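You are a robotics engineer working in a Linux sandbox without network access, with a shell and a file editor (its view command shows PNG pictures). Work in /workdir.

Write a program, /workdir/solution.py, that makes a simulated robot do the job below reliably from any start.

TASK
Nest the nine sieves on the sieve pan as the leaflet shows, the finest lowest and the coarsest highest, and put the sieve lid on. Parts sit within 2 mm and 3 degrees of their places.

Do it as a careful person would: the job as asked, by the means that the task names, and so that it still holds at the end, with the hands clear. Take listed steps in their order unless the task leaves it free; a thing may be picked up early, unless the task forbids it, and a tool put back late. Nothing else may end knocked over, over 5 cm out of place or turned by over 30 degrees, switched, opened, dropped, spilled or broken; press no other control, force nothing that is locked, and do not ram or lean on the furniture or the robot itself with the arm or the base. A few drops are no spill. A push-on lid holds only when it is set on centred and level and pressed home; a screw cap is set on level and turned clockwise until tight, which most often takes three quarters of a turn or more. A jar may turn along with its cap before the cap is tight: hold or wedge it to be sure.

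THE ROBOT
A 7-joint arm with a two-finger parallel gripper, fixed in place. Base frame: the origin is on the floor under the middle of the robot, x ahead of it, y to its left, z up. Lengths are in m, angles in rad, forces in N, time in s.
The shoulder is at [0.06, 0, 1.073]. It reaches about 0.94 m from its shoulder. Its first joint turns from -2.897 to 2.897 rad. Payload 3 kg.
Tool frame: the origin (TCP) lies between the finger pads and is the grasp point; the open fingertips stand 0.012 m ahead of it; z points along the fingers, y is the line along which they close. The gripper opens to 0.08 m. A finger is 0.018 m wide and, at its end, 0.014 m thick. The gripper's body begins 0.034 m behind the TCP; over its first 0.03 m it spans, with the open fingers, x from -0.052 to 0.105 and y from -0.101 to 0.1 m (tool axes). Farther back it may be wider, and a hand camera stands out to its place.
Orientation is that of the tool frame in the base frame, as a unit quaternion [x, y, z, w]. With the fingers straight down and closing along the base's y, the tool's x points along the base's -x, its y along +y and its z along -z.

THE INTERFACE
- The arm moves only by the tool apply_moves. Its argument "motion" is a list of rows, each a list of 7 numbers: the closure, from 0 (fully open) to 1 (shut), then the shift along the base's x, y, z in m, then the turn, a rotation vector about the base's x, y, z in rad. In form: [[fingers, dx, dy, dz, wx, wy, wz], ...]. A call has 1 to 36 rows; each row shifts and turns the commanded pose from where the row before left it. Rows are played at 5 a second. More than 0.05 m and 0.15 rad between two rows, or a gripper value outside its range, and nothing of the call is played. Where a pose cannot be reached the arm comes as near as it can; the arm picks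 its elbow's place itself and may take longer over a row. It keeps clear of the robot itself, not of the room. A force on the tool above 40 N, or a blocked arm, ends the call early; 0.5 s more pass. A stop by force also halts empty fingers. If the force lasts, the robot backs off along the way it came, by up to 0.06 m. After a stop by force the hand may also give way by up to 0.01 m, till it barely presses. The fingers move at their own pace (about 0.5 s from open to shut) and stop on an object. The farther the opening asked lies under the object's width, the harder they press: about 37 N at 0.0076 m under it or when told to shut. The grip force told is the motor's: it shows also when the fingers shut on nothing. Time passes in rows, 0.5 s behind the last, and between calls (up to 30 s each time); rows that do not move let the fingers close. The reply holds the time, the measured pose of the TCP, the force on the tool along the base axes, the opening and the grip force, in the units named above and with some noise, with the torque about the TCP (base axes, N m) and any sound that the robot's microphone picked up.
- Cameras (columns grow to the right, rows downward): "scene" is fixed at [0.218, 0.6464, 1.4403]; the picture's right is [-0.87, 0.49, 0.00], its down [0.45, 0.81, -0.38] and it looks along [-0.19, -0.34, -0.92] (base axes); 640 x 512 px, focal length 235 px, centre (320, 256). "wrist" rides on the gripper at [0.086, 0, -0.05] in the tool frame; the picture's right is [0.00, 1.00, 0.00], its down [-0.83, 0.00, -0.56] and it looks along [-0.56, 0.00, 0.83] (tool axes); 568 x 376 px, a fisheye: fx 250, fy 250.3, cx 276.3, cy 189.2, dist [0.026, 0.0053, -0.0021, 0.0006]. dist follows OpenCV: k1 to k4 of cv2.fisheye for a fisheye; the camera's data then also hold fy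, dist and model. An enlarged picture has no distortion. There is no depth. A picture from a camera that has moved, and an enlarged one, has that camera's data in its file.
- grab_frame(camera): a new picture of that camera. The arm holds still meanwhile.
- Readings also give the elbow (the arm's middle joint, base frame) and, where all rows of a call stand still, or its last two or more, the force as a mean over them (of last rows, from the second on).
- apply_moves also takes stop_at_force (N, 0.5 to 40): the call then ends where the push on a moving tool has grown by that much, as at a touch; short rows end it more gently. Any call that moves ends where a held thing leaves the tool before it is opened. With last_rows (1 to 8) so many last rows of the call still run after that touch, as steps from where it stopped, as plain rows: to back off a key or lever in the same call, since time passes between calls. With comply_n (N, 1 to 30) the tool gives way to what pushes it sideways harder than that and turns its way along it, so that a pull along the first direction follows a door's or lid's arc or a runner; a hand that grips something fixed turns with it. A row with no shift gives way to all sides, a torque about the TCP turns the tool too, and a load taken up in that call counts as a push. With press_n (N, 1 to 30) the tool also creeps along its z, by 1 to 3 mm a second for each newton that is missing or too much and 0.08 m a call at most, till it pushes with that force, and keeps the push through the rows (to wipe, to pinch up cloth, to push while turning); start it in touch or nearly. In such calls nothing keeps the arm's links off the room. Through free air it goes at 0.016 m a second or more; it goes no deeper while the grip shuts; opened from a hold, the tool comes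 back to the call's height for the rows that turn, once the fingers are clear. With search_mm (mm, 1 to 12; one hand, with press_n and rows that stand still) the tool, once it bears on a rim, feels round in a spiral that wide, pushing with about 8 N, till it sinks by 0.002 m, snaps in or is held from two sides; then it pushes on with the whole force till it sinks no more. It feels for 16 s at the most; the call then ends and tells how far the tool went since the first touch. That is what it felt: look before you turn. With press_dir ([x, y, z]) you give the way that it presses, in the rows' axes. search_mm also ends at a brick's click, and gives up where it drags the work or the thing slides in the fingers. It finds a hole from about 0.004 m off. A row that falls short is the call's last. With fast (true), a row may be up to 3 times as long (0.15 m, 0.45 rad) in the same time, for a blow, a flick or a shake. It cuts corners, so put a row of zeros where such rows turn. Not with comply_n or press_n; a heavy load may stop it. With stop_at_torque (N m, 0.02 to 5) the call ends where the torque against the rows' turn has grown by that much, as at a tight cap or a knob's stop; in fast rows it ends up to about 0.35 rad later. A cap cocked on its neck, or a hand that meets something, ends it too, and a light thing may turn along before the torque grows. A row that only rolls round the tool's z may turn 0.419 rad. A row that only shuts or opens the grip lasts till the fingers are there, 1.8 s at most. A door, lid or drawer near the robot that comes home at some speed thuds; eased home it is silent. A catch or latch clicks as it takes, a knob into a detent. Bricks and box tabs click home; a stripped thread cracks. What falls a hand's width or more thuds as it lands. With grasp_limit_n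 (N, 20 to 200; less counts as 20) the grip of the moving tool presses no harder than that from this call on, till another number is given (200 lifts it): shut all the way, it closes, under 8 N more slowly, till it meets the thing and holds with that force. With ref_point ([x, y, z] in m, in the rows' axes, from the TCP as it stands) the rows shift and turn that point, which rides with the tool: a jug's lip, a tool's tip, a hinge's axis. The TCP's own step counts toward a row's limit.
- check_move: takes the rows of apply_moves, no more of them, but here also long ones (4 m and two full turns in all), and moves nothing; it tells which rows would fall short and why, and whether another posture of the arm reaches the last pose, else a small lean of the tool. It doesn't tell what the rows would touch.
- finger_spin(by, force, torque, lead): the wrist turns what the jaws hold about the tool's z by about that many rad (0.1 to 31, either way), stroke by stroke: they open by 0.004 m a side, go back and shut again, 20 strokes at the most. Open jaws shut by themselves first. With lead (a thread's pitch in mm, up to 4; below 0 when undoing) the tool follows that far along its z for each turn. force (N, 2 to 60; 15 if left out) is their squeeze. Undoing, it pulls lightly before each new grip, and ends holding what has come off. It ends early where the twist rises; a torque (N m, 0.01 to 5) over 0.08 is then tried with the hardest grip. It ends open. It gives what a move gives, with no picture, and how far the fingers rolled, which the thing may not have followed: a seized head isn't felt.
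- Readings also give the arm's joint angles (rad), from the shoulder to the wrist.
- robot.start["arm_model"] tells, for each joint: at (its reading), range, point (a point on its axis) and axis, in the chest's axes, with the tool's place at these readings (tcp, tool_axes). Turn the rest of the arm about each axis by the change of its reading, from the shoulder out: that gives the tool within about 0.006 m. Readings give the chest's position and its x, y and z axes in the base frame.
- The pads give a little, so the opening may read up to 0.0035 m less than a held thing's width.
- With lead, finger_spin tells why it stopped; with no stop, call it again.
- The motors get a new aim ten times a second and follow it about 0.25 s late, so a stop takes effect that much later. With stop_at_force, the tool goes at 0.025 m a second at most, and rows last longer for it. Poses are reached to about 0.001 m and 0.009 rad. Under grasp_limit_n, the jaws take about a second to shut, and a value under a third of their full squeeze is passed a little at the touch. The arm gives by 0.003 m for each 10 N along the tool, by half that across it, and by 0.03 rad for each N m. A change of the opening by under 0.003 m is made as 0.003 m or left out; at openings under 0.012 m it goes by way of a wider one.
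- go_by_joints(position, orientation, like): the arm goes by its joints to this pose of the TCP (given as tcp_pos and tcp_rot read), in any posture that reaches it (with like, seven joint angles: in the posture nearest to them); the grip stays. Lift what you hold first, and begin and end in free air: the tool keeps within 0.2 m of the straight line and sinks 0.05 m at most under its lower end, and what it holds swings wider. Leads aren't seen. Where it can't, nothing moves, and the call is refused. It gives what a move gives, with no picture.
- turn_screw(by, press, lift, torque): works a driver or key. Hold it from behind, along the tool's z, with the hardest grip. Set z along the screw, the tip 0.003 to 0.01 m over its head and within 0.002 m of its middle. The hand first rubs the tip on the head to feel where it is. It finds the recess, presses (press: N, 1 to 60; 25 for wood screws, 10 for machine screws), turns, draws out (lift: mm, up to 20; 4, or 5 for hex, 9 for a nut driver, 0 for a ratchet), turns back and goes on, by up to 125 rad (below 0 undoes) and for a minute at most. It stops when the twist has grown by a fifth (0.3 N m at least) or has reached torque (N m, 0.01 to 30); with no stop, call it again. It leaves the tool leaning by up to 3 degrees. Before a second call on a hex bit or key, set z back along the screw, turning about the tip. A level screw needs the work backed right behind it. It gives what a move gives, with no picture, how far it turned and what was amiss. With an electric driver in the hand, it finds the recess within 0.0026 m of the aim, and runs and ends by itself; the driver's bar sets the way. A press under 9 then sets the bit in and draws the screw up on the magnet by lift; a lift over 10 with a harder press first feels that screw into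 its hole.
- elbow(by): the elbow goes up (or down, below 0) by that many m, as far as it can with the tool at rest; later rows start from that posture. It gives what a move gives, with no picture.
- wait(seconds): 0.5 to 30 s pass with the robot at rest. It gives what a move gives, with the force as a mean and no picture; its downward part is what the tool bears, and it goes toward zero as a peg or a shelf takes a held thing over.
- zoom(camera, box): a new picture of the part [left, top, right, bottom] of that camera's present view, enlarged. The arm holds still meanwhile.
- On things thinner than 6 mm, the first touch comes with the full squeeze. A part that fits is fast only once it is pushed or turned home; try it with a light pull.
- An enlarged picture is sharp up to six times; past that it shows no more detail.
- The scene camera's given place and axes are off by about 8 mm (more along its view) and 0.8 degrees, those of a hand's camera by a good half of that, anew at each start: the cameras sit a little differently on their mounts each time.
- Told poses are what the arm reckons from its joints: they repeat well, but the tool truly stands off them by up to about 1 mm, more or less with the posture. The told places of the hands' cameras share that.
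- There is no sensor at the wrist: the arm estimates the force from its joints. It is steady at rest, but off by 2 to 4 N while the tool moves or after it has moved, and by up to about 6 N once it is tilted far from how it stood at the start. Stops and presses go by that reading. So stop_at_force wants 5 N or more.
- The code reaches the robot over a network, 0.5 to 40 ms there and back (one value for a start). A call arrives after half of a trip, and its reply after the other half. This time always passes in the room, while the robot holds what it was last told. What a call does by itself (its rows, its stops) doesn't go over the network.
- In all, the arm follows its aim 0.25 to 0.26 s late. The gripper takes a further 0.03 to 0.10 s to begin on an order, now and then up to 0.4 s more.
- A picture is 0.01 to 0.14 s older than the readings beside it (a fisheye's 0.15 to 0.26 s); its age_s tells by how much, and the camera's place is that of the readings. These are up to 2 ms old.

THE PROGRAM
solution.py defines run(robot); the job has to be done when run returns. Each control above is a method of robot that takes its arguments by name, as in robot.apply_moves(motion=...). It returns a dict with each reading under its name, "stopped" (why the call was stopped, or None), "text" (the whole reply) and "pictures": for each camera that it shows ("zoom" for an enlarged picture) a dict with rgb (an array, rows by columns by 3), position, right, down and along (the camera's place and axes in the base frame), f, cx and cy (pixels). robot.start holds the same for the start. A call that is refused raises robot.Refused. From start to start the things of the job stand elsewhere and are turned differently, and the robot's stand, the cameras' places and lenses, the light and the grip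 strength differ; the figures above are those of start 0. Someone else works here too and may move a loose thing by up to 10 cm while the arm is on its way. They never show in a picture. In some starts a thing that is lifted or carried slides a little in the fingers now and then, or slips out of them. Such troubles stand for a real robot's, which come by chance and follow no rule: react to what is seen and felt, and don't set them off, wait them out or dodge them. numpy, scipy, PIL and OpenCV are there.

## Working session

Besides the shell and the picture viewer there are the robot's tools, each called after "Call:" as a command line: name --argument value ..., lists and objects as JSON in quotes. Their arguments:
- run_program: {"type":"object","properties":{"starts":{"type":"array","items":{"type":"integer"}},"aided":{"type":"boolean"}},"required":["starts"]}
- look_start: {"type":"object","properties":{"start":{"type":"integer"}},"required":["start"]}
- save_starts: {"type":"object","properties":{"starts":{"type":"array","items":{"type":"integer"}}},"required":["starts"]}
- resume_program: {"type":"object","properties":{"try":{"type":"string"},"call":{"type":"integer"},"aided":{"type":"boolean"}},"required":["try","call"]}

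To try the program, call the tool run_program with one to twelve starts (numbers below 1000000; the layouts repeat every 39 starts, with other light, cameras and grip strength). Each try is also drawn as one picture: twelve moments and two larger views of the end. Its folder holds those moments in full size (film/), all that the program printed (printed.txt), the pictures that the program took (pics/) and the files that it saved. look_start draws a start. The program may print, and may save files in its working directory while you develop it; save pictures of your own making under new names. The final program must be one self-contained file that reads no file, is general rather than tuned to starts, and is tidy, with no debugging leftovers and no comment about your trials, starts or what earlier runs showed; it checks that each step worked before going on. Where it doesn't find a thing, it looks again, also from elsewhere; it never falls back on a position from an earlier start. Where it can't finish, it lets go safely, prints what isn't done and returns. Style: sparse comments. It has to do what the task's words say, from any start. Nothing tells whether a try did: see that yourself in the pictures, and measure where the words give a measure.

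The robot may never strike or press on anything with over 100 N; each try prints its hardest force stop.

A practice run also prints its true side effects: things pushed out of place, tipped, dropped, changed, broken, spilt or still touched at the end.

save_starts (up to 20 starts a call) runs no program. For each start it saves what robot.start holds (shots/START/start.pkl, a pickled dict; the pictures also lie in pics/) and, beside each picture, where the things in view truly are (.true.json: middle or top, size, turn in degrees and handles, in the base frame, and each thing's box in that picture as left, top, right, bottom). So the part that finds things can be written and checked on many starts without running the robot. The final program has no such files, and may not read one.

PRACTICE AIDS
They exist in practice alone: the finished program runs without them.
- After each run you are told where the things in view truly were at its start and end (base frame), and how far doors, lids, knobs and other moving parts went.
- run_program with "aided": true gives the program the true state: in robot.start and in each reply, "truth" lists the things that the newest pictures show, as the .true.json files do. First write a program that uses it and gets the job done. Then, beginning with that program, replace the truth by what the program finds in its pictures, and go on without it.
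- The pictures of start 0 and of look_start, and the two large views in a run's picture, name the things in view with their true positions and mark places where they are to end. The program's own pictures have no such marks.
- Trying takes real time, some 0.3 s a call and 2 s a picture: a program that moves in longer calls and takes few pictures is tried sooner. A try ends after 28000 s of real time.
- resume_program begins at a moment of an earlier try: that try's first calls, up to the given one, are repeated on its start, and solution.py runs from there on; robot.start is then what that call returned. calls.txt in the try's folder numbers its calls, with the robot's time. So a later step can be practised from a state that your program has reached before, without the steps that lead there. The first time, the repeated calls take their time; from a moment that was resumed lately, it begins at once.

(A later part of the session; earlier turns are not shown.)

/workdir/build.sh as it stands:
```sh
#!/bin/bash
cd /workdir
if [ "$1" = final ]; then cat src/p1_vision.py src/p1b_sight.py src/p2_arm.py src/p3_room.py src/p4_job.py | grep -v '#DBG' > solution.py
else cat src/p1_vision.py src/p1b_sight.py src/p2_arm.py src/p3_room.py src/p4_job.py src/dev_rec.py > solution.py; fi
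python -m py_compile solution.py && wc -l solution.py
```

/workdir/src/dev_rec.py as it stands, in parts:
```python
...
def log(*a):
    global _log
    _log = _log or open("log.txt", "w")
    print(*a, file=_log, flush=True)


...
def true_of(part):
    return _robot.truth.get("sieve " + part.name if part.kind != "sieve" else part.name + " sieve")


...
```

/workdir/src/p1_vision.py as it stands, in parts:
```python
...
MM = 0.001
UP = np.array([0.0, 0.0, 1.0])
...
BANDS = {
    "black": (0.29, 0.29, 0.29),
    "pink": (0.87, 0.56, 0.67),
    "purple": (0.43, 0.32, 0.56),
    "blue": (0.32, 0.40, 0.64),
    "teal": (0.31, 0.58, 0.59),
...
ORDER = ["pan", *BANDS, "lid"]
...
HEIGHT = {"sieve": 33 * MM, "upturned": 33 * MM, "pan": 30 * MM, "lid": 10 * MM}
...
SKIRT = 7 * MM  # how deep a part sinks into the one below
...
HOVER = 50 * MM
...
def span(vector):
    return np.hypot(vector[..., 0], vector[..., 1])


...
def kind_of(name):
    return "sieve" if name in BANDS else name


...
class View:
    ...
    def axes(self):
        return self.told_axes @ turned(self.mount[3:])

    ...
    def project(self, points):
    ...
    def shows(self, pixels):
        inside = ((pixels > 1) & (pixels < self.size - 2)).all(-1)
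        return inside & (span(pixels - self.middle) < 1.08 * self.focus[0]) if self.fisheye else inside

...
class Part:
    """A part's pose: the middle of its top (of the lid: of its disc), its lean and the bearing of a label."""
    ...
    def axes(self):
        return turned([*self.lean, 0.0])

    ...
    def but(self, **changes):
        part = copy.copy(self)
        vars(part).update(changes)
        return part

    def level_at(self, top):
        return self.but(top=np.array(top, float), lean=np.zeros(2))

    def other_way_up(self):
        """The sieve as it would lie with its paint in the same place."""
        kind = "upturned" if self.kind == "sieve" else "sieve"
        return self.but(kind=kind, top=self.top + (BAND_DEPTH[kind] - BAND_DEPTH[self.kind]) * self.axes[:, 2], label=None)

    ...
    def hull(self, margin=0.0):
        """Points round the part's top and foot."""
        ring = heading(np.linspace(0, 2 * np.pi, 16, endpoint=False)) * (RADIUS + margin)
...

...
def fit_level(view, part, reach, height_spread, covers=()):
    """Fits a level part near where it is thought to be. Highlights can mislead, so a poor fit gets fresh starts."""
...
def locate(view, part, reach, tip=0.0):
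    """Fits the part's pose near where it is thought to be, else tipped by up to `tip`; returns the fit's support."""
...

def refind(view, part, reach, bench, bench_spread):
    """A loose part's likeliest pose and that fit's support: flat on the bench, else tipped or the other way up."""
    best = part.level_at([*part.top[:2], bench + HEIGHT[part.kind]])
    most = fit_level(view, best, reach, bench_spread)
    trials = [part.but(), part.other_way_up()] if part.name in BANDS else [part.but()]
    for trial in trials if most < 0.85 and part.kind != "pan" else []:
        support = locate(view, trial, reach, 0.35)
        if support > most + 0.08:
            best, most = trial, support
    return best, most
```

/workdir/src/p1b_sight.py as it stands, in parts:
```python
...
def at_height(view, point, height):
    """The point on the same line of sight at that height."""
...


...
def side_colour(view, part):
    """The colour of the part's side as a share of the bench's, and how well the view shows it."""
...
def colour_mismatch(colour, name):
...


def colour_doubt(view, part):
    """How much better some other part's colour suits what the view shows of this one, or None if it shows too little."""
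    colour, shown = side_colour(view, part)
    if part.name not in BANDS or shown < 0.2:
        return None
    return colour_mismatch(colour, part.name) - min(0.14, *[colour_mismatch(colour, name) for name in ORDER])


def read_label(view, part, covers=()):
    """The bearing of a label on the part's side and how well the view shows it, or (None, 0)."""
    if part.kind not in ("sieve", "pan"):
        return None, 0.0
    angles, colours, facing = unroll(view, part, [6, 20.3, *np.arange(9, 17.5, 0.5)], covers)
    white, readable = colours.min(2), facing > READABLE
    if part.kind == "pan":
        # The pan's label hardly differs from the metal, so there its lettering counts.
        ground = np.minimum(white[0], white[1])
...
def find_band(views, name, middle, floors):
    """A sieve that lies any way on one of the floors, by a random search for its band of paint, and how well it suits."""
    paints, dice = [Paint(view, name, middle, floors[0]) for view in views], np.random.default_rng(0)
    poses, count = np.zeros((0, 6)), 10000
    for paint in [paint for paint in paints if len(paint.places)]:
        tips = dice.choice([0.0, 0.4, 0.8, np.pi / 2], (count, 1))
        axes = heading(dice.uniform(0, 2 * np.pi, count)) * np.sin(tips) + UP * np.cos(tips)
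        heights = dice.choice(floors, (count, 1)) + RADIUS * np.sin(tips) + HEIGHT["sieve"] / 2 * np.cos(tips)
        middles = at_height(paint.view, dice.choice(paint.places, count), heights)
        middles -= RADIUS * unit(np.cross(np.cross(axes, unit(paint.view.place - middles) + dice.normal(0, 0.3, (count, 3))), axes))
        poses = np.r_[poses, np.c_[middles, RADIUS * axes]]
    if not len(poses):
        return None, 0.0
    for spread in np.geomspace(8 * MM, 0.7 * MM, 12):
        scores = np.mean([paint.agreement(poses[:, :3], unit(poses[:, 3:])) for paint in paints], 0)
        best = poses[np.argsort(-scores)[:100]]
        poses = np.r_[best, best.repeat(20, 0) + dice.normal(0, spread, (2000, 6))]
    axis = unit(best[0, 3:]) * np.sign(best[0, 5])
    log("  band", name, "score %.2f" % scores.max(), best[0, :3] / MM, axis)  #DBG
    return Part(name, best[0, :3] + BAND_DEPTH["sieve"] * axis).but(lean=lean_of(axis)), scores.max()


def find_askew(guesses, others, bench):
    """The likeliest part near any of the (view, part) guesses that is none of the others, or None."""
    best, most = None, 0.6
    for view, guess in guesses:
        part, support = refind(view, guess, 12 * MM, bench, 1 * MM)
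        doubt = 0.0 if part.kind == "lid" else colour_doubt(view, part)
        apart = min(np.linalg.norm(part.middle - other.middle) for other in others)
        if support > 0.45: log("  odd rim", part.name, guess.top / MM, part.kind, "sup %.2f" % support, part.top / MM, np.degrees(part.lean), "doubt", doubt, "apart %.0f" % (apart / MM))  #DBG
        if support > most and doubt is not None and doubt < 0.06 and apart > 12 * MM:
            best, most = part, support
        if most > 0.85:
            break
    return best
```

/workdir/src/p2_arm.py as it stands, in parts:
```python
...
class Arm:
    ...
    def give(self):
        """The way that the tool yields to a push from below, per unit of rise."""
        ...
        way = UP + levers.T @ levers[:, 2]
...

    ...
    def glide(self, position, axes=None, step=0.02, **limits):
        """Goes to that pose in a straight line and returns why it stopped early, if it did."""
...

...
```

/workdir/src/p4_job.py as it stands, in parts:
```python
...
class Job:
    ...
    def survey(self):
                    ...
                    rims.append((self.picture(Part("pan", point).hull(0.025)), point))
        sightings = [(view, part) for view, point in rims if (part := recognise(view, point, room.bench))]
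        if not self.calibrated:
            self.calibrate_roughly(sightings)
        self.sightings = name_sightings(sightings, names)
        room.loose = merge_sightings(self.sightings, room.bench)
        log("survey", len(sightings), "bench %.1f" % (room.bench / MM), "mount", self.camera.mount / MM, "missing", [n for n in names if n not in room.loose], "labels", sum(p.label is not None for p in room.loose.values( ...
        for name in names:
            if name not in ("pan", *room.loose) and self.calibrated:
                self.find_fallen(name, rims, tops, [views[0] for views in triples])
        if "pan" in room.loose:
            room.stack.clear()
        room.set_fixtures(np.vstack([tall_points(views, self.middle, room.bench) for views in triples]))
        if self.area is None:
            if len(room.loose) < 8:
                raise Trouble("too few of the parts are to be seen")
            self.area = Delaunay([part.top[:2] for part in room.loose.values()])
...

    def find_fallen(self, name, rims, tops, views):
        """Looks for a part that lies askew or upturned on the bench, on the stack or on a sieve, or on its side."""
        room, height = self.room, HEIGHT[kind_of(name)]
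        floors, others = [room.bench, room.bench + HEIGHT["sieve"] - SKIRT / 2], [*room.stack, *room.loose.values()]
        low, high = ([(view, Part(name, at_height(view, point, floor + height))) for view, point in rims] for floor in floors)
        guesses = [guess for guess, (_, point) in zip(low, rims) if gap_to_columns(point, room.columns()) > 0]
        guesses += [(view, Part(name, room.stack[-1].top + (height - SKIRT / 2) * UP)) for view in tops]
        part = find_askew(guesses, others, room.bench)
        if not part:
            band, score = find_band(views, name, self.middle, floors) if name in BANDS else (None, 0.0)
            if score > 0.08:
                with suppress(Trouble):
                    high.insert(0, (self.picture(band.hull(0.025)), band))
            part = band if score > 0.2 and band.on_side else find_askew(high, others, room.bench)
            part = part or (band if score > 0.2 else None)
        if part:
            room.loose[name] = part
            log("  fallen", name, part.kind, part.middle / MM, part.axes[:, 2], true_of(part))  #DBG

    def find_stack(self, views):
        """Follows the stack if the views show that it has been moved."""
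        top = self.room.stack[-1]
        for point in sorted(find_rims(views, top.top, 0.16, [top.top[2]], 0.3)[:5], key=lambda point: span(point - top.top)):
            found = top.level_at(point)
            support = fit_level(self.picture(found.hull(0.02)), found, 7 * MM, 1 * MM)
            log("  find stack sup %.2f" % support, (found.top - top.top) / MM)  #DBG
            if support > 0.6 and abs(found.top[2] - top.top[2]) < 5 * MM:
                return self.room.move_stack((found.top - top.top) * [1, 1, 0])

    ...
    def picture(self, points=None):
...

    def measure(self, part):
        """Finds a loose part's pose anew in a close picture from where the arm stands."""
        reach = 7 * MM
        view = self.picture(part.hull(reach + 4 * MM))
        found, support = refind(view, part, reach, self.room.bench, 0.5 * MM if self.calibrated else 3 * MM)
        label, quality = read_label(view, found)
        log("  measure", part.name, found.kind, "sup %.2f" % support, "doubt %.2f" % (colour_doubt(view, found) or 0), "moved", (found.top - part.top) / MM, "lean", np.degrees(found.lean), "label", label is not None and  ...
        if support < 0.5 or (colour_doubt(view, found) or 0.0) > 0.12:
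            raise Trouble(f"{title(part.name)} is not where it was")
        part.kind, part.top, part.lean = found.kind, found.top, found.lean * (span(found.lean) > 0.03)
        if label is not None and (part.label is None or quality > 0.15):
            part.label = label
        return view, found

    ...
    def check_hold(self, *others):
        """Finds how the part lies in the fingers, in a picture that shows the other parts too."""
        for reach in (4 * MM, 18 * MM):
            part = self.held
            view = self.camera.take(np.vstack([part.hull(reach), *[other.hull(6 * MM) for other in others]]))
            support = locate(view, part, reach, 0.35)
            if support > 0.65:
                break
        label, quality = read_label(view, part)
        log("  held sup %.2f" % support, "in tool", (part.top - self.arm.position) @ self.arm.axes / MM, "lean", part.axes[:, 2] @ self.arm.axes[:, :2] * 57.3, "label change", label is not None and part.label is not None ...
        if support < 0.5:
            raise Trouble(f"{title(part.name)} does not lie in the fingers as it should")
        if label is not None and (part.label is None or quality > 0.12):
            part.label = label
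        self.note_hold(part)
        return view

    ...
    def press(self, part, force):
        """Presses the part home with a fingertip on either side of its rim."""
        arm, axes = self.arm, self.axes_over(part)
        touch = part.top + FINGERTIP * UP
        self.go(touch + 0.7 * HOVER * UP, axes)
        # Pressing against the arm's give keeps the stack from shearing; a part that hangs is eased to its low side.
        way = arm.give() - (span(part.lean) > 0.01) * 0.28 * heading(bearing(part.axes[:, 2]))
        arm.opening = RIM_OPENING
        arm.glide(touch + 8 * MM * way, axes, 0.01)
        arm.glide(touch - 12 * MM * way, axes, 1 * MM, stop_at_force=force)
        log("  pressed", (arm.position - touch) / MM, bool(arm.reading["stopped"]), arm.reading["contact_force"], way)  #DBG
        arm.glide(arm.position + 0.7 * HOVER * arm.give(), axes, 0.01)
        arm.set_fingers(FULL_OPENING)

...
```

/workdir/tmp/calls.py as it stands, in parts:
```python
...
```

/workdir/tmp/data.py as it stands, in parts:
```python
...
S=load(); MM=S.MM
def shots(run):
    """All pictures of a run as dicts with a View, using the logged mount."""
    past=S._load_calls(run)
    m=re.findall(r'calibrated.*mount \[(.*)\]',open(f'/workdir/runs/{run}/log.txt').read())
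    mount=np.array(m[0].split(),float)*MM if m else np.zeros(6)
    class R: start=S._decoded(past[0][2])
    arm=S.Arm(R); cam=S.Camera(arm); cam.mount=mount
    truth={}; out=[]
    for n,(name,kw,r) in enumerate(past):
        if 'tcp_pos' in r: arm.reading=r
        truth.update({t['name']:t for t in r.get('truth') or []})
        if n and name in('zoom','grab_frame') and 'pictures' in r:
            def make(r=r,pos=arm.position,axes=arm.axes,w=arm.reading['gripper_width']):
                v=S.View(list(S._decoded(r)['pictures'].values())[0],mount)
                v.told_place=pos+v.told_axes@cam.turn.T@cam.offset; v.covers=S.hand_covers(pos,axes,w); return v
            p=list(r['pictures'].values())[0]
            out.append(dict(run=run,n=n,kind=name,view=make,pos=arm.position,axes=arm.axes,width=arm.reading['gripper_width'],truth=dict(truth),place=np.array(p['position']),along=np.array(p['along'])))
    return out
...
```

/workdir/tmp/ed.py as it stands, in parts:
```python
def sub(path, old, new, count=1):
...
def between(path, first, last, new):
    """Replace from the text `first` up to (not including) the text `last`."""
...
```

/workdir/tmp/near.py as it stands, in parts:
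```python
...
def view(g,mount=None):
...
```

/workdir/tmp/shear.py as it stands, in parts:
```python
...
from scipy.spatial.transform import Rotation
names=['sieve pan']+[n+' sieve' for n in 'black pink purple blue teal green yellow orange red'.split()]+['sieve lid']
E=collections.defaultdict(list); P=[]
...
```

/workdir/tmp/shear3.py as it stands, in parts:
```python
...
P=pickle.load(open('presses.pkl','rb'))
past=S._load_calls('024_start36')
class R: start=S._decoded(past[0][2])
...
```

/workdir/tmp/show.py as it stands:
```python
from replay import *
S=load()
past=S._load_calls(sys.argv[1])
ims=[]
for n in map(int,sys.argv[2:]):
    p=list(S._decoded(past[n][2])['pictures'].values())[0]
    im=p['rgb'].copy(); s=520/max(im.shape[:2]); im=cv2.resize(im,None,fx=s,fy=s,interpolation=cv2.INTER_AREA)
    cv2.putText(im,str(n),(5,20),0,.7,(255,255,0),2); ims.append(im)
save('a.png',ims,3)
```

```bash
cd /workdir/tmp; python - <<'EOF'
from ed import *
sub(p4,'''        arm.glide(arm.position + 0.7 * HOVER * arm.give(), axes, 0.01)
''','''        arm.glide(arm.position + 12 * MM * way, axes, 4 * MM)
        arm.glide(touch + 0.7 * HOVER * UP, axes)
''')
EOF
cd ..; ./build.sh; awk '/DROPPED orange/{f=1} f' runs/024_start32/log.txt | head -24 | cut -c1-200; echo; awk '/DROPPED green/{f=1} f' runs/024_start35/log.txt | head -24 | cut -c1-220; echo;  awk '/DROPPED pink/{f=1} f' runs/024_start33/log.txt | head -24 | cut -c1-220
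```

```text
1782 solution.py
DROPPED orange stack [0.44 0.25 0.98] {'name': 'orange sieve', 'centre': [0.441, 0.245, 0.966], 'size': [0.081, 0.08, 0.033], 'yaw': 83.0, 'tilt': 24, 'foot_top_z': [0.929, 1.002]} call 844
TROUBLE dropped on purpose call 844 at [0.41 0.28 1.04] 
STEP orange t 918.0 call 844
STEP orange t 920.6 call 846
  find stack sup 0.75 [-0.33 -0.05 -0.24]
  find stack sup 0.62 [3.71 5.43 0.77]
  find stack sup 0.42 [-5.39  5.07 -0.12]
  find stack sup 0.13 [  4.49 -97.93  -0.02]
survey 6 bench 739.9 mount [-0.38 -0.47 -4.82 -6.29 -0.13 -2.5 ] missing ['orange'] labels 1
  odd rim orange [444.74 246.55 981.89] upturned sup 0.76 [427.94 253.68 984.13] [-12.48 -13.48] doubt None apart 35
  odd rim orange [444.74 246.55 981.89] sieve sup 0.74 [441.63 241.21 979.6 ] [5.02 5.07] doubt None apart 28
  odd rim orange [444.74 246.55 981.89] upturned sup 0.61 [446.42 222.67 988.03] [2.06 6.69] doubt 0.393231017325922 apart 43
  band orange score 0.07 [532.97 194.83 777.4 ] [ 0.14 -0.78  0.61]
  odd rim orange [615.58 121.   802.4 ] sieve sup 0.82 [637.27 104.59 773.11] [-0.19 -0.03] doubt 0.2028556373127926 apart 0
  odd rim orange [623.88 111.08 802.4 ] sieve sup 0.96 [637.33 104.26 772.53] [0. 0.] doubt 0.1924986047605207 apart 0
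  odd rim orange [627.97  97.8  802.4 ] sieve sup 0.96 [637.47 104.88 772.62] [0. 0.] doubt 0.1630138694192285 apart 0
  odd rim orange [294.94  -9.45 802.4 ] upturned sup 0.48 [297.62  -8.32 804.13] [ 0.06 -0.12] doubt 0.30950795688441446 apart 295
STEP orange t 952.2 call 921
TROUBLE the orange sieve is not to be seen call 921 at [0.53 0.06 1.2 ] 
STEP orange t 952.2 call 921
STEP orange t 986.2 call 923
  find stack sup 0.16 [  4.03 -12.03  -0.37]
  find stack sup 0.60 [0.2  0.2  0.62]
  find stack sup 0.94 [-4.22 -4.52 -0.69]

DROPPED green on [0.51 0.45 0.8 ] {'name': 'green sieve', 'centre': [0.503, 0.445, 0.787], 'size': [0.081, 0.08, 0.033], 'yaw': 175.0, 'tilt': 24, 'foot_top_z': [0.749, 0.825]} call 377
TROUBLE dropped on purpose call 377 at [0.48 0.48 0.86] 
STEP green t 414.2 call 377
STEP green t 416.8 call 379
  find stack sup 0.95 [ 0.85 -0.12 -0.05]
  find stack sup 0.96 [-0.1  -0.09 -0.67]
  find stack sup 0.98 [-0.4   0.   -0.11]
survey 9 bench 740.6 mount [-0.19  0.6  -2.6   4.81 -2.15  9.18] missing ['green', 'yellow'] labels 2
  odd rim green [505.89 439.54 773.65] sieve sup 0.84 [502.92 440.49 773.72] [0. 0.] doubt 0.7118237269411053 apart 142
  odd rim green [ 57.89 311.54 773.65] upturned sup 0.48 [ 67.84 300.65 805.73] [-0.7   0.08] doubt 0.1863024210382903 apart 279
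  odd rim green [515.89 441.54 773.65] upturned sup 0.76 [499.45 438.69 793.21] [3.48 1.63] doubt 0.5058355188771974 apart 143
  odd rim green [503.89 451.54 773.65] sieve sup 0.63 [502.42 440.2  773.91] [0. 0.] doubt 0.5052826120808174 apart 142
  odd rim green [317.53 426.01 930.15] sieve sup 0.91 [318.22 425.92 900.24] [-0.   -0.08] doubt 0.33731821534550466 apart 1
  odd rim green [317.53 426.01 930.15] sieve sup 0.98 [317.57 425.99 900.34] [-0.44 -3.15] doubt None apart 1
  odd rim green [317.53 426.01 930.15] sieve sup 0.80 [317.84 425.67 901.43] [-0.11 -0.16] doubt 0.492214515062223 apart 1
  band green score 0.06 [506.58 445.26 783.96] [-0.07 -0.37  0.92]
  odd rim green [273.79 624.36 803.15] sieve sup 0.59 [280.85 628.11 775.12] [ 13.29 -10.06] doubt None apart 3
  odd rim green [102.58 654.46 803.15] upturned sup 0.86 [102.28 655.45 807.78] [13.54  7.43] doubt None apart 35
  odd rim green [482.62 443.75 803.15] sieve sup 0.89 [501.57 438.75 803.16] [ 20.64 -13.45] doubt 0.0 apart 152
  fallen green sieve [505.32 444.51 788.16] [-0.23 -0.35  0.91] {'name': 'green sieve', 'centre': [0.503, 0.445, 0.787], 'size': [0.081, 0.08, 0.033], 'yaw': 175.0, 'tilt': 24, 'foot_top_z': [0.749, 0.825]}
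  odd rim yellow [ 57.89 311.54 773.65] upturned sup 0.48 [ 67.84 300.65 805.73] [-0.7   0.08] doubt 0.3315294845338845 apart 279
  odd rim yellow [317.53 426.01 930.15] sieve sup 0.69 [312.25 428.49 901.53] [ -3.3 -14.5] doubt None apart 2
  odd rim yellow [317.53 426.01 930.15] sieve sup 0.98 [317.57 425.99 900.34] [-0.44 -3.15] doubt None apart 1
  odd rim yellow [317.53 426.01 930.15] sieve sup 0.70 [323.16 421.43 902.67] [10.97  8.66] doubt 0.35861669230098875 apart 4

DROPPED pink lean [0.48 0.41 0.8 ] {'name': 'pink sieve', 'centre': [0.485, 0.409, 0.774], 'size': [0.081, 0.08, 0.033], 'yaw': -112.0, 'tilt': 35, 'foot_top_z': [0.733, 0.816]} call 150
TROUBLE dropped on purpose call 150 at [0.49 0.45 0.86] 
STEP pink t 133.8 call 150
STEP pink t 136.3 call 152
  find stack sup 0.87 [-0.31 -0.36 -0.92]
  find stack sup 0.95 [-0.52  0.05 -0.01]
  find stack sup 0.93 [ 0.74  0.28 -0.16]
survey 19 bench 740.2 mount [ 2.85  2.77 -3.34 -7.11 -1.42 -4.51] missing ['pink', 'purple'] labels 5
  odd rim pink [487.67 464.09 773.25] sieve sup 0.62 [489.65 466.32 773.11] [0. 0.] doubt 0.36180895181220607 apart 149
  odd rim pink [ -0.33 274.09 773.25] upturned sup 0.52 [ 11.58 267.19 806.2 ] [-0.43 -0.21] doubt 0.0685457051998831 apart 275
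  odd rim pink [489.67 468.09 773.25] sieve sup 0.62 [489.83 466.32 772.9 ] [0. 0.] doubt 0.30127388324425247 apart 149
  odd rim pink [487.67 406.09 773.25] sieve sup 0.69 [482.4  403.09 791.81] [20.8 -6.2] doubt None apart 113
  odd rim pink [338.57 506.67 826.26] upturned sup 0.50 [327.85 494.53 844.18] [ 6.1  -5.19] doubt None apart 50
  band pink score 0.30 [482.31 414.46 768.75] [ 0.2  -0.75  0.63]
  odd rim pink [484.93 404.56 777.15] sieve sup 0.85 [483.4  399.61 787.4 ] [35.64 -4.1 ] doubt None apart 113
  odd rim pink [241.84 670.49 802.75] sieve sup 0.52 [248.54 677.4  779.84] [10.64 -8.53] doubt 0.2592291645716312 apart 10
  odd rim pink [185.38 548.18 802.75] sieve sup 0.96 [197.77 554.09 773.13] [0. 0.] doubt 0.20701010739222547 apart 0
  odd rim pink [363.45 365.95 802.75] sieve sup 0.98 [382.82 361.83 774.25] [0.01 0.01] doubt 0.7173858535055904 apart 1
  odd rim pink [ 32.96 653.56 802.75] sieve sup 0.98 [ 33.58 667.88 773.19] [0. 0.] doubt 0.34879212290434525 apart 0
  odd rim pink [228.54 418.12 802.75] sieve sup 0.55 [233.77 417.67 777.26] [ -1.03 -13.99] doubt None apart 5
  odd rim pink [  0.97 284.74 802.75] upturned sup 0.52 [ 11.62 268.21 811.27] [-4.23  0.12] doubt 0.06647140816046634 apart 276
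  odd rim pink [ 48.27 648.3  802.75] sieve sup 0.96 [ 33.37 668.07 773.89] [0. 0.] doubt 0.6141022698095344 apart 1
  odd rim pink [201.85 541.54 802.75] sieve sup 0.84 [197.48 554.24 773.69] [0. 0.] doubt 0.23853227152263398 apart 1
  odd rim pink [374.7  366.45 802.75] sieve sup 0.91 [383.17 361.49 773.66] [0. 0.] doubt 0.5051846150260453 apart 1
```

```bash
cd /workdir/tmp; grep -B3 "TROUBLE the green" ../runs/024_start35/log.txt | head -8 | cut -c1-220; grep -B4 "TROUBLE the fingers have lost" ../runs/024_start33/log.txt | cut -c1-220; python calls.py 024_start33 288 298 | cut -c1-200; python show.py 024_start35 463 && cp a.png b.png; python show.py 024_start33 290 294
```

```text
  fallen yellow sieve [502.68 440.53 757.59] [0. 0. 1.] {'name': 'yellow sieve', 'centre': [0.501, 0.441, 0.756], 'size': [0.081, 0.08, 0.033], 'yaw': -52.0, 'tilt': 0, 'foot_top_z': [0.74, 0.773]}
STEP green t 447.5 call 460
  measure green sieve sup 0.80 doubt 0.56 moved [  0.48   1.53 -29.01] lean [0. 0.] label -141.6 q 0.38 | true 749-825 tilt 24 err [-1.  -4.7] lab -46.6
TROUBLE the green sieve is not where it was call 463 at [0.48 0.42 0.87] 
--
STEP green t 511.1 call 545
  shift yellow gap 0 [  0.  -57.3   0. ]
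  measure green sieve sup 0.85 doubt 0.55 moved [  0.67   2.06 -28.19] lean [0. 0.] label -141.6 q 0.38 | true 749-825 tilt 24 err [-1.1 -4.6] lab -46.6
  plan purple options 31 gap 23 0.0 -1.0
  measure purple sieve sup 1.00 doubt 0.00 moved [0.04 0.21 0.41] lean [0. 0.] label -163.2 q 0.37 | true 740-773 tilt 0 err [0.6 0.3] lab -0.2
  grip 0.0033 23.9 miss [ 0.32 -0.19 -0.64]
  held sup 0.90 in tool [ 0.33 39.16 -5.75] lean [-0.17  0.01] label change 0.7 q 0.54 | true 789-823 tilt 0 err [0.6 1. ] lab 0.1
TROUBLE the fingers have lost the part call 298 at [0.49 0.43 0.88] 
--
STEP lid t 891.0 call 962
  plan lid options 31 gap 25 110.0 1.0
  measure lid lid sup 0.94 doubt 0.00 moved [ 0.61 -0.12 -0.25] lean [20.33 -1.94] label False | true 988-1044 tilt 20 err [-0.3  1.3]
  grip 0.0211 24.3 miss [-0.79  0.22  0.32]
TROUBLE the fingers have lost the part call 972 at [0.34 0.49 1.07] 
288 zoom
289 apply_moves {'motion': (1, [0.7, 0.78, 0.29, -12.26, 0.0, -0.0, 0.0])} t 295.1 [0.4904, 0.4283, 0.8068] F [1.8, -1.7, 0.5] T [0.2, 0.18, 0.17] w 0.0244 0.0 
290 apply_moves {'motion': (10, [0.7, 0.02, -0.02, -3.83, -0.0, 0.0, 0.0]), 'stop_at_force': 9} t 297.6 [0.4909, 0.428, 0.7677] F [1.6, -1.2, 0.7] T [0.16, 0.24, 0.29] w 0.0244 0.1 
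291 wait {'seconds': 0.5} t 298.6 [0.4909, 0.4279, 0.7679] F [1.6, -1.2, 0.7] T [0.17, 0.24, 0.29] w 0.0244 0.0 
292 zoom
293 apply_moves {'motion': (2, [1.0, 0.0, 0.0, 0.0, 0.0, 0.0, 0.0])} t 299.8 [0.4909, 0.4279, 0.7679] F [1.9, -1.4, 1.0] T [0.13, 0.26, 0.27] w 0.0033 23.9 
294 apply_moves {'motion': (3, [1.0, 0.0, 0.0, 3.33, -0.0, 0.0, -0.0])} t 300.9 [0.4914, 0.4281, 0.7786] F [2.3, -2.0, -0.7] T [0.25, 0.14, -0.03] w 0.0033 24.7 
295 apply_moves {'motion': (2, [1.0, -0.41, -0.0, 19.97, 0.0, -0.0, 0.0])} t 301.8 [0.4897, 0.4277, 0.8175] F [2.3, -0.4, -0.9] T [0.1, 0.18, 0.1] w 0.0033 24.0 
296 wait {'seconds': 0.5} t 302.8 [0.4899, 0.4278, 0.8175] F [2.2, -0.5, -0.6] T [0.12, 0.17, 0.09] w 0.0033 23.8 
297 zoom
298 go_by_joints {} t 304.3 [0.4915, 0.4284, 0.8795] F [1.1, -1.8, -1.6] T [0.09, 0.01, 0.13] w 0.0 17.0 the held thing left the tool; the commanded pose is now the measured oneTraceback (most recent call last):
  File "/workdir/tmp/show.py", line 6, in <module>
    p=list(S._decoded(past[n][2])['pictures'].values())[0]
      ~~~~~~~~~~~~~~~~~~~~~~~~~~~~~~~~~~~~~~~~~~~~~~~~~^^^
IndexError: list index out of range
```

```bash
cd /workdir/tmp; python - <<'EOF'
from ed import *
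between(p1,'def refind(',None,'''def refind(view, part, reach, bench, bench_spread):
    """A loose part's likeliest pose and that fit's support: flat on the bench, else tipped or the other way up."""
    best = part.level_at([*part.top[:2], bench + HEIGHT[part.kind]])
    most = fit_level(view, best, reach, bench_spread) * (not other_colour(view, best))
    trials = [part.but(), part.other_way_up()] if part.name in BANDS else [part.but()]
    for trial in trials if most < 0.85 and part.kind != "pan" else []:
        support = locate(view, trial, reach, 0.5) * (not other_colour(view, trial))
        if support > most + 0.08:
            best, most = trial, support
    return best, most
''')
between(p1b,'def colour_doubt(','def read_label(','''def other_colour(view, part, margin=0.12):
    """Whether a sieve's side shows a colour that is not its own, or None if it shows too little."""
    colour, shown = side_colour(view, part)
    if part.name not in BANDS or shown < 0.2:
        return None
    return bool(colour_mismatch(colour, part.name) > margin + min(0.14, *[colour_mismatch(colour, name) for name in ORDER]))


''')
sub(p1b,'''        doubt = 0.0 if part.kind == "lid" else colour_doubt(view, part)
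''','''        known = part.kind == "lid" or other_colour(view, part, 0.06) is False
''')
sub(p1b,'"doubt", doubt,','"known", known,')
sub(p1b,'if support > most and doubt is not None and doubt < 0.06 and apart > 12 * MM:','if support > most and known and apart > 12 * MM:')
sub(p4,'if support < 0.5 or (colour_doubt(view, found) or 0.0) > 0.12:','if support < 0.5:')
sub(p4,' "doubt %.2f" % (colour_doubt(view, found) or 0),','')
sub(p4,'if support > 0.6 and abs(found.top[2] - top.top[2]) < 5 * MM:','if support > 0.7 and abs(found.top[2] - top.top[2]) < 5 * MM:')
EOF
cd ..; ./build.sh; cd tmp; cat > ask.py <<'EOF'
from data import *
import time
S.log=lambda *a:None
for run,name,a,b in (('024_start32','orange',844,1160),('024_start36','orange',753,910)):
  for g in shots(run):
    if a<g['n']<b and g['kind']=='zoom':
        t=g['truth'][name+' sieve']; v=g['view'](); c=np.array(t['centre'])
        px=v.project(c[None])[0]
        if np.linalg.norm((px-v.size/2)/v.size)>0.1: continue
        t0=time.time()
        p,s=S.refind(v,S.Part(name,[*g['truth']['sieve pan']['centre'][:2],0.982]),12*MM,0.74,1*MM)
        print(run,g['n'],'dist %.2f'%np.linalg.norm(c-v.place),p.kind,'sup %.2f'%s,((p.middle-c)/MM).round(),'tilt %.0f/%d'%(np.degrees(S.span(p.lean)),t['tilt']),S.other_colour(v,p,0.06),'shown %.2f'%S.side_colour(v,p)[1],'%.1fs'%(time.time()-t0))
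EOF
python ask.py
```

```text
1782 solution.py
024_start32 857 dist 0.36 sieve sup 0.39 [  -9.    1. -210.] tilt 0/24 None shown 0.00 2.7s
024_start32 858 dist 0.36 sieve sup 0.00 [  14.  -14. -209.] tilt 0/24 True shown 0.32 1.1s
024_start32 905 dist 0.41 sieve sup 0.29 [  -4.   -5. -209.] tilt 0/24 None shown 0.00 3.6s
024_start32 907 dist 0.41 sieve sup 0.50 [ -10.   -6. -210.] tilt 0/24 None shown 0.00 3.4s
024_start32 934 dist 0.40 sieve sup 0.52 [ -10.   -3. -209.] tilt 0/24 None shown 0.00 2.5s
024_start32 935 dist 0.40 sieve sup 0.26 [   8.   -3. -210.] tilt 0/24 None shown 0.00 3.6s
024_start32 985 dist 0.45 sieve sup 0.44 [  -2.   -9. -209.] tilt 0/24 None shown 0.00 3.5s
024_start32 1013 dist 0.34 upturned sup 0.78 [-4.  1. -8.] tilt 12/24 None shown 0.12 1.0s
024_start32 1014 dist 0.34 upturned sup 0.81 [-5.  2. -6.] tilt 12/24 None shown 0.12 2.9s
024_start32 1064 dist 0.38 sieve sup 0.39 [  -4.   -1. -209.] tilt 0/24 None shown 0.00 4.0s
024_start32 1066 dist 0.38 sieve sup 0.55 [  6. -23.  11.] tilt 25/24 None shown 0.00 4.1s
024_start32 1093 dist 0.36 sieve sup 0.48 [ -10.   -0. -209.] tilt 0/24 None shown 0.00 1.3s
024_start32 1094 dist 0.36 upturned sup 0.77 [-5.  1. -9.] tilt 13/24 None shown 0.20 1.2s
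024_start32 1144 dist 0.41 sieve sup 0.37 [  -7.   -8. -209.] tilt 0/24 None shown 0.00 4.0s
024_start36 766 dist 0.39 upturned sup 0.68 [ 3. -2.  4.] tilt 22/21 False shown 0.79 2.5s
024_start36 767 dist 0.39 upturned sup 0.70 [ 3. -2.  3.] tilt 22/21 False shown 0.79 2.6s
024_start36 813 dist 0.38 sieve sup 0.45 [  -0.    1. -210.] tilt 0/21 None shown 0.00 4.1s
024_start36 814 dist 0.38 sieve sup 0.39 [   3.  -17. -209.] tilt 0/21 None shown 0.00 3.0s
024_start36 843 dist 0.44 sieve sup 0.87 [ 3. -1. -3.] tilt 20/21 False shown 0.71 2.7s
024_start36 890 dist 0.43 sieve sup 0.43 [  16.   -7. -210.] tilt 0/21 None shown 0.00 2.4s
024_start36 909 dist 0.14 sieve sup 0.62 [-1.  5. -6.] tilt 32/21 None shown 0.00 4.4s
```

```bash
cd /workdir/tmp; cat > ask2.py <<'EOF'
from data import *
import time
S.log=lambda *a:None
cases=[]
for run in ('024_start32','024_start36','024_start31','024_start35','024_start26','024_start33'):
    L=open(f'/workdir/runs/{run}/log.txt').read()
    G=shots(run); grabs=[g for g in G if g['kind']=='grab_frame']
    for name,how,call in re.findall(r'DROPPED (\w+) (\w+) .* call (\d+)',L):
        if name=='lid': continue
        call=int(call); gs=[g for g in grabs if g['n']>call+1][:9]
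        views=[gs[k]['view']() for k in (2,5,8)]
        t=gs[8]['truth'][name+' sieve']; c=np.array(t['centre'])
        T=G[5]['truth']; middle=np.mean([T[n+' sieve']['centre'] for n in S.BANDS if n+' sieve' in T],0)
        level=S.ORDER.index(name); top=0.770+0.026*(level-1)
        p,s=S.find_band(views,name,middle,[0.74,0.7695,top-0.0035])
        print(run,name,how,'score %.2f'%s,((p.middle-c)/MM).round(),'tilt %.0f/%d'%(np.degrees(S.span(p.lean)),t['tilt']),end=' | ')
        for g in G:
            if gs[0]['n']<g['n']<gs[8]['n']+25 and g['kind']=='zoom' and np.linalg.norm(p.middle-c)<0.03:
                v=g['view'](); px=v.project(c[None])[0]
                if np.linalg.norm((px-v.size/2)/v.size)>0.2: continue
                q,s=S.refind(v,p,12*MM,0.74,1*MM)
                print(q.kind[0],'%.2f'%s,'%.0f'%np.linalg.norm((q.middle-c)/MM),'t%.0f'%np.degrees(S.span(q.lean)),str(S.other_colour(v,q,0.06))[0],end='; ')
        print(flush=True)
EOF
timeout 570 python ask2.py
```

```text
024_start32 pink lean score 0.11 [ 5.  4. -7.] tilt 40/35 | s 0.74 10 t35 F; s 0.75 1 t35 F; s 0.56 33 t35 N; s 0.46 33 t36 N; 
024_start32 green on score 0.01 [ 15. -14. -40.] tilt 12/8 | 
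024_start32 orange stack score 0.12 [ 11.  -7. -36.] tilt 37/24 | 
024_start36 pink lean score 0.33 [-1.  6. -6.] tilt 48/35 | s 0.99 1 t35 F; s 0.93 1 t35 F; s 0.93 1 t35 F; s 0.90 2 t35 F; 
024_start36 green on score 0.13 [ 0. -2. -4.] tilt 5/6 | s 0.90 7 t5 N; s 0.84 2 t6 F; s 0.91 15 t6 F; s 0.98 2 t6 F; s 0.98 2 t6 F; 
024_start36 orange stack score 0.15 [ -3.   0. -10.] tilt 34/21 | s 0.94 1 t21 F; s 0.94 1 t21 F; s 0.86 1 t21 F; s 0.87 1 t21 F; s 0.57 5 t29 N; s 0.82 14 t31 N; s 0.76 16 t38 N; 
024_start31 pink lean score 0.13 [-337.   59.  -24.] tilt 18/34 | 
024_start31 green on score 0.31 [ 1. -1. -5.] tilt 25/18 | s 0.88 1 t18 F; s 0.78 23 t21 F; s 0.75 19 t22 F; s 0.87 1 t18 F; s 0.98 1 t18 F; 
024_start31 orange stack score 0.22 [ 1. -3. -0.] tilt 14/9 | s 0.90 1 t9 F; s 0.82 4 t10 F; s 0.88 4 t9 F; s 1.00 0 t9 F; s 1.00 0 t9 F; s 1.00 1 t9 F; s 1.00 1 t9 F; s 0.99 1 t9 F; s 1.00 1 t9 F; 
024_start35 pink lean score 0.38 [-4.  2. -4.] tilt 48/33 | s 0.86 3 t33 F; s 0.94 2 t33 F; s 0.89 2 t33 F; s 0.93 2 t33 F; s 0.89 2 t33 F; 
024_start35 green on score 0.06 [ 4.  1. -5.] tilt 24/24 | s 0.89 3 t25 F; s 0.75 3 t25 F; u 0.97 26 t11 N; s 0.63 2 t24 N; 
024_start26 pink lean score 0.13 [-1.  5. -2.] tilt 48/35 | s 0.91 4 t36 F; s 0.72 2 t35 F; s 0.71 2 t35 F; s 0.84 1 t35 F; 
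024_start26 green on score 0.10 [-3. -2. -4.] tilt 7/0 | s 0.89 7 t0 F; s 0.93 1 t0 F; s 0.77 4 t0 F; s 0.99 1 t0 F; s 1.00 1 t0 F; 
024_start26 orange stack score 0.41 [ 0. -1. -2.] tilt 24/19 | s 1.00 1 t19 F; s 1.00 1 t19 F; s 0.93 1 t19 F; s 0.94 1 t19 F; s 0.88 2 t19 F; s 0.72 8 t22 F; s 0.99 1 t19 F; 
024_start33 pink lean score 0.30 [-4.  9. -7.] tilt 52/35 | s 0.95 1 t35 F; s 0.99 2 t36 F; s 0.72 5 t36 N; s 0.85 1 t36 N; s 0.79 1 t36 F; s 0.99 1 t35 F; 
024_start33 green on score 0.04 [ 30. -11. -57.] tilt 7/0 | 
024_start33 orange stack score 0.30 [-0. -0. -1.] tilt 22/21 | s 1.00 1 t21 F; s 1.00 1 t21 F; s 1.00 1 t21 F; s 1.00 1 t21 F; s 0.78 1 t21 F; s 0.92 1 t21 F; s 0.97 1 t21 F; s 1.00 1 t21 F; s 1.00 1 t21 F; 
```

```bash
cd /workdir/tmp; python - <<'EOF'
from ed import *
between(p4,'    def find_fallen(','    def find_stack(','''    def find_fallen(self, name, rims, tops, views):
        """Looks for a part that lies askew or upturned on the bench, on a sieve or on the stack, or on its side."""
        room, height = self.room, HEIGHT[kind_of(name)]
        stack_top = room.stack[-1].top
        floors = [room.bench, room.bench + HEIGHT["sieve"] - SKIRT / 2, stack_top[2] - SKIRT / 2]
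        band, score = find_band(views, name, self.middle, floors) if name in BANDS else (None, 0.0)
        guesses = []
        if score > 0.05:
            guesses = [(view, band) for view in [*tops, *dict(rims)] if view.shows(view.project(band.hull())).mean() > 0.8]
            with suppress(Trouble):
                guesses.append((self.picture(band.hull(0.025)), band))
        guesses += [(view, Part(name, [*stack_top[:2], floors[2] + height])) for view in tops]
        guesses += [(view, Part(name, at_height(view, point, floor + height))) for floor in floors[:2] for view, point in rims]
        on_side = score > 0.2 and band.on_side
        part = band if on_side else find_askew(guesses, [*room.stack, *room.loose.values()], room.bench)
        if part:
            room.loose[name] = part
            log("  fallen", name, part.kind, part.middle / MM, part.axes[:, 2], true_of(part))  #DBG

''')
sub(p4,'''            if name not in ("pan", *room.loose) and self.calibrated:''','''            if name not in ("pan", *room.loose) and room.stack:''')
EOF
cd ..; ./build.sh; grep -n "def survey" -A32 src/p4_job.py | sed -n 18,33p
```

```text
1782 solution.py
129-        if not self.calibrated:
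130-            self.calibrate_roughly(sightings)
131-        self.sightings = name_sightings(sightings, names)
132-        room.loose = merge_sightings(self.sightings, room.bench)
133-        log("survey", len(sightings), "bench %.1f" % (room.bench / MM), "mount", self.camera.mount / MM, "missing", [n for n in names if n not in room.loose], "labels", sum(p.label is not None for p in room.loose.values()))  #DBG
134-        for name in names:
135-            if name not in ("pan", *room.loose) and room.stack:
136-                self.find_fallen(name, rims, tops, [views[0] for views in triples])
137-        if "pan" in room.loose:
138-            room.stack.clear()
139-        room.set_fixtures(np.vstack([tall_points(views, self.middle, room.bench) for views in triples]))
140-        if self.area is None:
141-            if len(room.loose) < 8:
142-                raise Trouble("too few of the parts are to be seen")
143-            self.area = Delaunay([part.top[:2] for part in room.loose.values()])
144-        self.in_doubt = False
```

```bash
cd /workdir/tmp; python - <<'EOF'
from ed import *
sub(p4,'''        guesses += [(view, Part(name, at_height(view, point, floor + height))) for floor in floors[:2] for view, point in rims]
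''','''        rims = [(view, point) for view, point in rims if span(self.area.points - point[:2]).min() < 0.15]
        guesses += [(view, Part(name, at_height(view, point, floor + height))) for floor in floors[:2] for view, point in rims]
''')
EOF
cd ..; ./build.sh
```

```text
1783 solution.py
```

Call:
run_program --starts '[37,38,31,36,24,6]' --aided true

```text
start 37: the program ran to its end; ended at 592 s after 619 calls; force stops 0; side effects: none; picture: runs/025_start37/film.png
truly, at the start (base frame, m): sieve pan middle [0.355, 0.566, 0.755], turned -51.0 degrees; black sieve middle [0.651, 0.35, 0.756], turned 156.0 degrees; pink sieve middle [0.228, 0.609, 0.756], turned -67.0 degrees; purple sieve middle [0.535, 0.479, 0.756], turned 57.0 degrees; blue sieve middle [0.236, 0.447, 0.756], turned -66.0 degrees; teal sieve middle [0.328, 0.336, 0.756], turned -157.0 degrees; green sieve middle [0.365, 0.721, 0.756], turned -139.0 degrees; yellow sieve middle [0.425, 0.413, 0.756], turned -56.0 degrees; orange sieve middle [0.077, 0.662, 0.756], turned -176.0 degrees; red sieve middle [0.249, 0.808, 0.756], turned -151.0 degrees; sieve lid middle [0.503, 0.205, 0.754], turned -85.0 degrees; blue lead middle [0.625, 0.054, 0.743]; yellow lead middle [0.685, 0.114, 0.743]; blue plug middle [0.692, -0.043, 0.747], turned 46.0 degrees; blue plug middle [0.722, -0.013, 0.747], turned -136.0 degrees; yellow plug middle [0.752, 0.017, 0.747], turned 46.0 degrees
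truly, at the end (base frame, m): sieve pan middle [0.356, 0.567, 0.755], turned -51.0 degrees; black sieve middle [0.356, 0.567, 0.779], turned 171.0 degrees; pink sieve middle [0.356, 0.567, 0.805], turned -51.0 degrees; purple sieve middle [0.356, 0.567, 0.831], turned 129.0 degrees; blue sieve middle [0.356, 0.567, 0.857], turned -51.0 degrees; teal sieve middle [0.355, 0.566, 0.883], turned 129.0 degrees; green sieve middle [0.356, 0.567, 0.909], turned -51.0 degrees; yellow sieve middle [0.356, 0.567, 0.935], turned -51.0 degrees; orange sieve middle [0.356, 0.566, 0.961], turned 129.0 degrees; red sieve middle [0.356, 0.566, 0.987], turned 129.0 degrees; sieve lid middle [0.356, 0.567, 1.011], turned -55.0 degrees; sieve leaflet middle [0.544, 0.769, 0.873], turned -44.0 degrees

start 38: the program ran to its end; ended at 461 s after 441 calls; force stops 0; side effects: none; picture: runs/025_start38/film.png
truly, at the start (base frame, m): sieve pan middle [0.359, 0.358, 0.755], turned -133.0 degrees; black sieve middle [0.686, 0.191, 0.756], turned -54.0 degrees; pink sieve middle [0.51, 0.5, 0.756], turned 92.0 degrees; purple sieve middle [0.67, 0.326, 0.756], turned -139.0 degrees; blue sieve middle [0.427, 0.677, 0.756], turned -127.0 degrees; teal sieve middle [0.468, 0.292, 0.756], turned -48.0 degrees; green sieve middle [0.239, 0.468, 0.756], turned -6.0 degrees; yellow sieve middle [0.597, 0.401, 0.756], turned -44.0 degrees; orange sieve middle [0.272, 0.643, 0.756], turned -82.0 degrees; red sieve middle [0.365, 0.537, 0.756], turned -17.0 degrees; sieve lid middle [0.561, 0.139, 0.754], turned 47.0 degrees
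truly, at the end (base frame, m): sieve pan middle [0.359, 0.358, 0.755], turned -133.0 degrees; black sieve middle [0.359, 0.359, 0.779], turned 47.0 degrees; pink sieve middle [0.359, 0.359, 0.805], turned 47.0 degrees; purple sieve middle [0.36, 0.36, 0.831], turned -133.0 degrees; blue sieve middle [0.36, 0.359, 0.857], turned -133.0 degrees; teal sieve middle [0.36, 0.359, 0.883], turned -133.0 degrees; green sieve middle [0.36, 0.36, 0.909], turned 47.0 degrees; yellow sieve middle [0.359, 0.36, 0.935], turned -133.0 degrees; orange sieve middle [0.359, 0.36, 0.961], turned -133.0 degrees; red sieve middle [0.359, 0.359, 0.987], turned 47.0 degrees; sieve lid middle [0.358, 0.359, 1.011], turned 78.0 degrees

start 31: the program ran to its end; ended at 443 s after 428 calls; force stops 0; side effects: none; picture: runs/025_start31/film.png
truly, at the start (base frame, m): sieve pan middle [0.222, 0.416, 0.755], turned 55.0 degrees; black sieve middle [0.499, 0.217, 0.756], turned -121.0 degrees; pink sieve middle [0.056, 0.423, 0.756], turned 76.0 degrees; purple sieve middle [0.476, 0.473, 0.756], turned 101.0 degrees; blue sieve middle [0.197, 0.716, 0.756], turned 169.0 degrees; teal sieve middle [0.271, 0.242, 0.756], turned -2.0 degrees; green sieve middle [0.371, 0.582, 0.756], turned 118.0 degrees; yellow sieve middle [0.337, 0.37, 0.756], turned 61.0 degrees; orange sieve middle [0.009, 0.592, 0.756], turned 21.0 degrees; red sieve middle [0.155, 0.56, 0.756], turned -158.0 degrees; sieve lid middle [0.353, 0.159, 0.754], turned 48.0 degrees
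truly, at the end (base frame, m): sieve pan middle [0.222, 0.416, 0.755], turned 55.0 degrees; black sieve middle [0.223, 0.417, 0.779], turned -125.0 degrees; pink sieve middle [0.223, 0.416, 0.805], turned 55.0 degrees; purple sieve middle [0.223, 0.416, 0.831], turned -125.0 degrees; blue sieve middle [0.223, 0.416, 0.857], turned -125.0 degrees; teal sieve middle [0.223, 0.417, 0.883], turned 55.0 degrees; green sieve middle [0.223, 0.416, 0.909], turned -125.0 degrees; yellow sieve middle [0.223, 0.416, 0.935], turned 56.0 degrees; orange sieve middle [0.223, 0.416, 0.961], turned 55.0 degrees; red sieve middle [0.223, 0.416, 0.987], turned -124.0 degrees; sieve lid middle [0.223, 0.416, 1.011], turned 77.0 degrees

start 36: the program ran to its end; ended at 498 s after 458 calls; force stops 0; side effects: none; picture: runs/025_start36/film.png
truly, at the start (base frame, m): sieve pan middle [0.298, 0.324, 0.755], turned 26.0 degrees; black sieve middle [0.667, 0.199, 0.756], turned 2.0 degrees; pink sieve middle [0.171, 0.466, 0.756], turned 170.0 degrees; purple sieve middle [0.476, 0.529, 0.756], turned 65.0 degrees; blue sieve middle [0.234, 0.653, 0.756], turned -139.0 degrees; teal sieve middle [0.603, 0.413, 0.756], turned -48.0 degrees; green sieve middle [0.368, 0.608, 0.756], turned -8.0 degrees; yellow sieve middle [0.424, 0.419, 0.756], turned -35.0 degrees; orange sieve middle [0.077, 0.578, 0.756], turned 74.0 degrees; red sieve middle [0.29, 0.514, 0.756], turned -40.0 degrees; sieve lid middle [0.498, 0.134, 0.754], turned -119.0 degrees
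truly, at the end (base frame, m): sieve pan middle [0.298, 0.324, 0.755], turned 26.0 degrees; black sieve middle [0.298, 0.325, 0.779], turned 25.0 degrees; pink sieve middle [0.299, 0.325, 0.805], turned -154.0 degrees; purple sieve middle [0.299, 0.326, 0.831], turned 26.0 degrees; blue sieve middle [0.299, 0.325, 0.857], turned -154.0 degrees; teal sieve middle [0.299, 0.325, 0.883], turned 26.0 degrees; green sieve middle [0.299, 0.325, 0.909], turned 26.0 degrees; yellow sieve middle [0.299, 0.325, 0.935], turned 26.0 degrees; orange sieve middle [0.299, 0.326, 0.961], turned 26.0 degrees; red sieve middle [0.299, 0.325, 0.987], turned 26.0 degrees; sieve lid middle [0.299, 0.325, 1.011], turned -59.0 degrees

start 24: the program ran to its end; ended at 438 s after 420 calls; force stops 0; side effects: none; picture: runs/025_start24/film.png
truly, at the start (base frame, m): sieve pan middle [0.594, 0.37, 0.755], turned -153.0 degrees; black sieve middle [0.721, 0.233, 0.756], turned 118.0 degrees; pink sieve middle [0.25, 0.513, 0.756], turned 63.0 degrees; purple sieve middle [0.65, 0.476, 0.756], turned -134.0 degrees; blue sieve middle [0.158, 0.598, 0.756], turned -151.0 degrees; teal sieve middle [0.528, 0.274, 0.756], turned 56.0 degrees; green sieve middle [0.577, 0.604, 0.756], turned 64.0 degrees; yellow sieve middle [0.783, 0.373, 0.756], turned -5.0 degrees; orange sieve middle [0.497, 0.685, 0.756], turned -138.0 degrees; red sieve middle [0.424, 0.583, 0.756], turned -43.0 degrees; sieve lid middle [0.408, 0.363, 0.754], turned -179.0 degrees
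truly, at the end (base frame, m): sieve pan middle [0.594, 0.37, 0.755], turned -153.0 degrees; black sieve middle [0.594, 0.37, 0.779], turned -153.0 degrees; pink sieve middle [0.595, 0.37, 0.805], turned 27.0 degrees; purple sieve middle [0.595, 0.37, 0.831], turned -153.0 degrees; blue sieve middle [0.596, 0.37, 0.857], turned 27.0 degrees; teal sieve middle [0.596, 0.37, 0.883], turned 27.0 degrees; green sieve middle [0.596, 0.37, 0.909], turned 27.0 degrees; yellow sieve middle [0.596, 0.37, 0.935], turned 27.0 degrees; orange sieve middle [0.596, 0.369, 0.961], turned -153.0 degrees; red sieve middle [0.596, 0.369, 0.987], turned -153.0 degrees; sieve lid middle [0.595, 0.37, 1.011], turned -178.0 degrees; sieve leaflet middle [0.781, 0.646, 0.873], turned -43.0 degrees

start 6: the program ran to its end; ended at 465 s after 440 calls; force stops 0; side effects: none; picture: runs/025_start6/film.png
truly, at the start (base frame, m): sieve pan middle [0.411, 0.513, 0.755], turned -144.0 degrees; black sieve middle [0.577, 0.39, 0.756], turned 42.0 degrees; pink sieve middle [0.089, 0.489, 0.756], turned -137.0 degrees; purple sieve middle [0.554, 0.26, 0.756], turned -30.0 degrees; blue sieve middle [0.231, 0.735, 0.756], turned -153.0 degrees; teal sieve middle [0.41, 0.351, 0.756], turned 126.0 degrees; green sieve middle [0.322, 0.581, 0.756], turned 143.0 degrees; yellow sieve middle [0.26, 0.425, 0.756], turned 81.0 degrees; orange sieve middle [0.073, 0.676, 0.756], turned 37.0 degrees; red sieve middle [0.164, 0.582, 0.756], turned 25.0 degrees; sieve lid middle [0.446, 0.198, 0.754], turned 165.0 degrees
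truly, at the end (base frame, m): sieve pan middle [0.412, 0.514, 0.755], turned -144.0 degrees; black sieve middle [0.412, 0.514, 0.779], turned 36.0 degrees; pink sieve middle [0.412, 0.514, 0.805], turned -145.0 degrees; purple sieve middle [0.412, 0.514, 0.831], turned 35.0 degrees; blue sieve middle [0.412, 0.514, 0.857], turned -145.0 degrees; teal sieve middle [0.412, 0.513, 0.883], turned -144.0 degrees; green sieve middle [0.412, 0.514, 0.909], turned -145.0 degrees; yellow sieve middle [0.412, 0.514, 0.935], turned 36.0 degrees; orange sieve middle [0.412, 0.514, 0.961], turned 35.0 degrees; red sieve middle [0.412, 0.514, 0.987], turned 36.0 degrees; sieve lid middle [0.412, 0.513, 1.011], turned -167.0 degrees; sieve leaflet middle [0.494, 0.761, 0.873], turned -38.0 degrees
```

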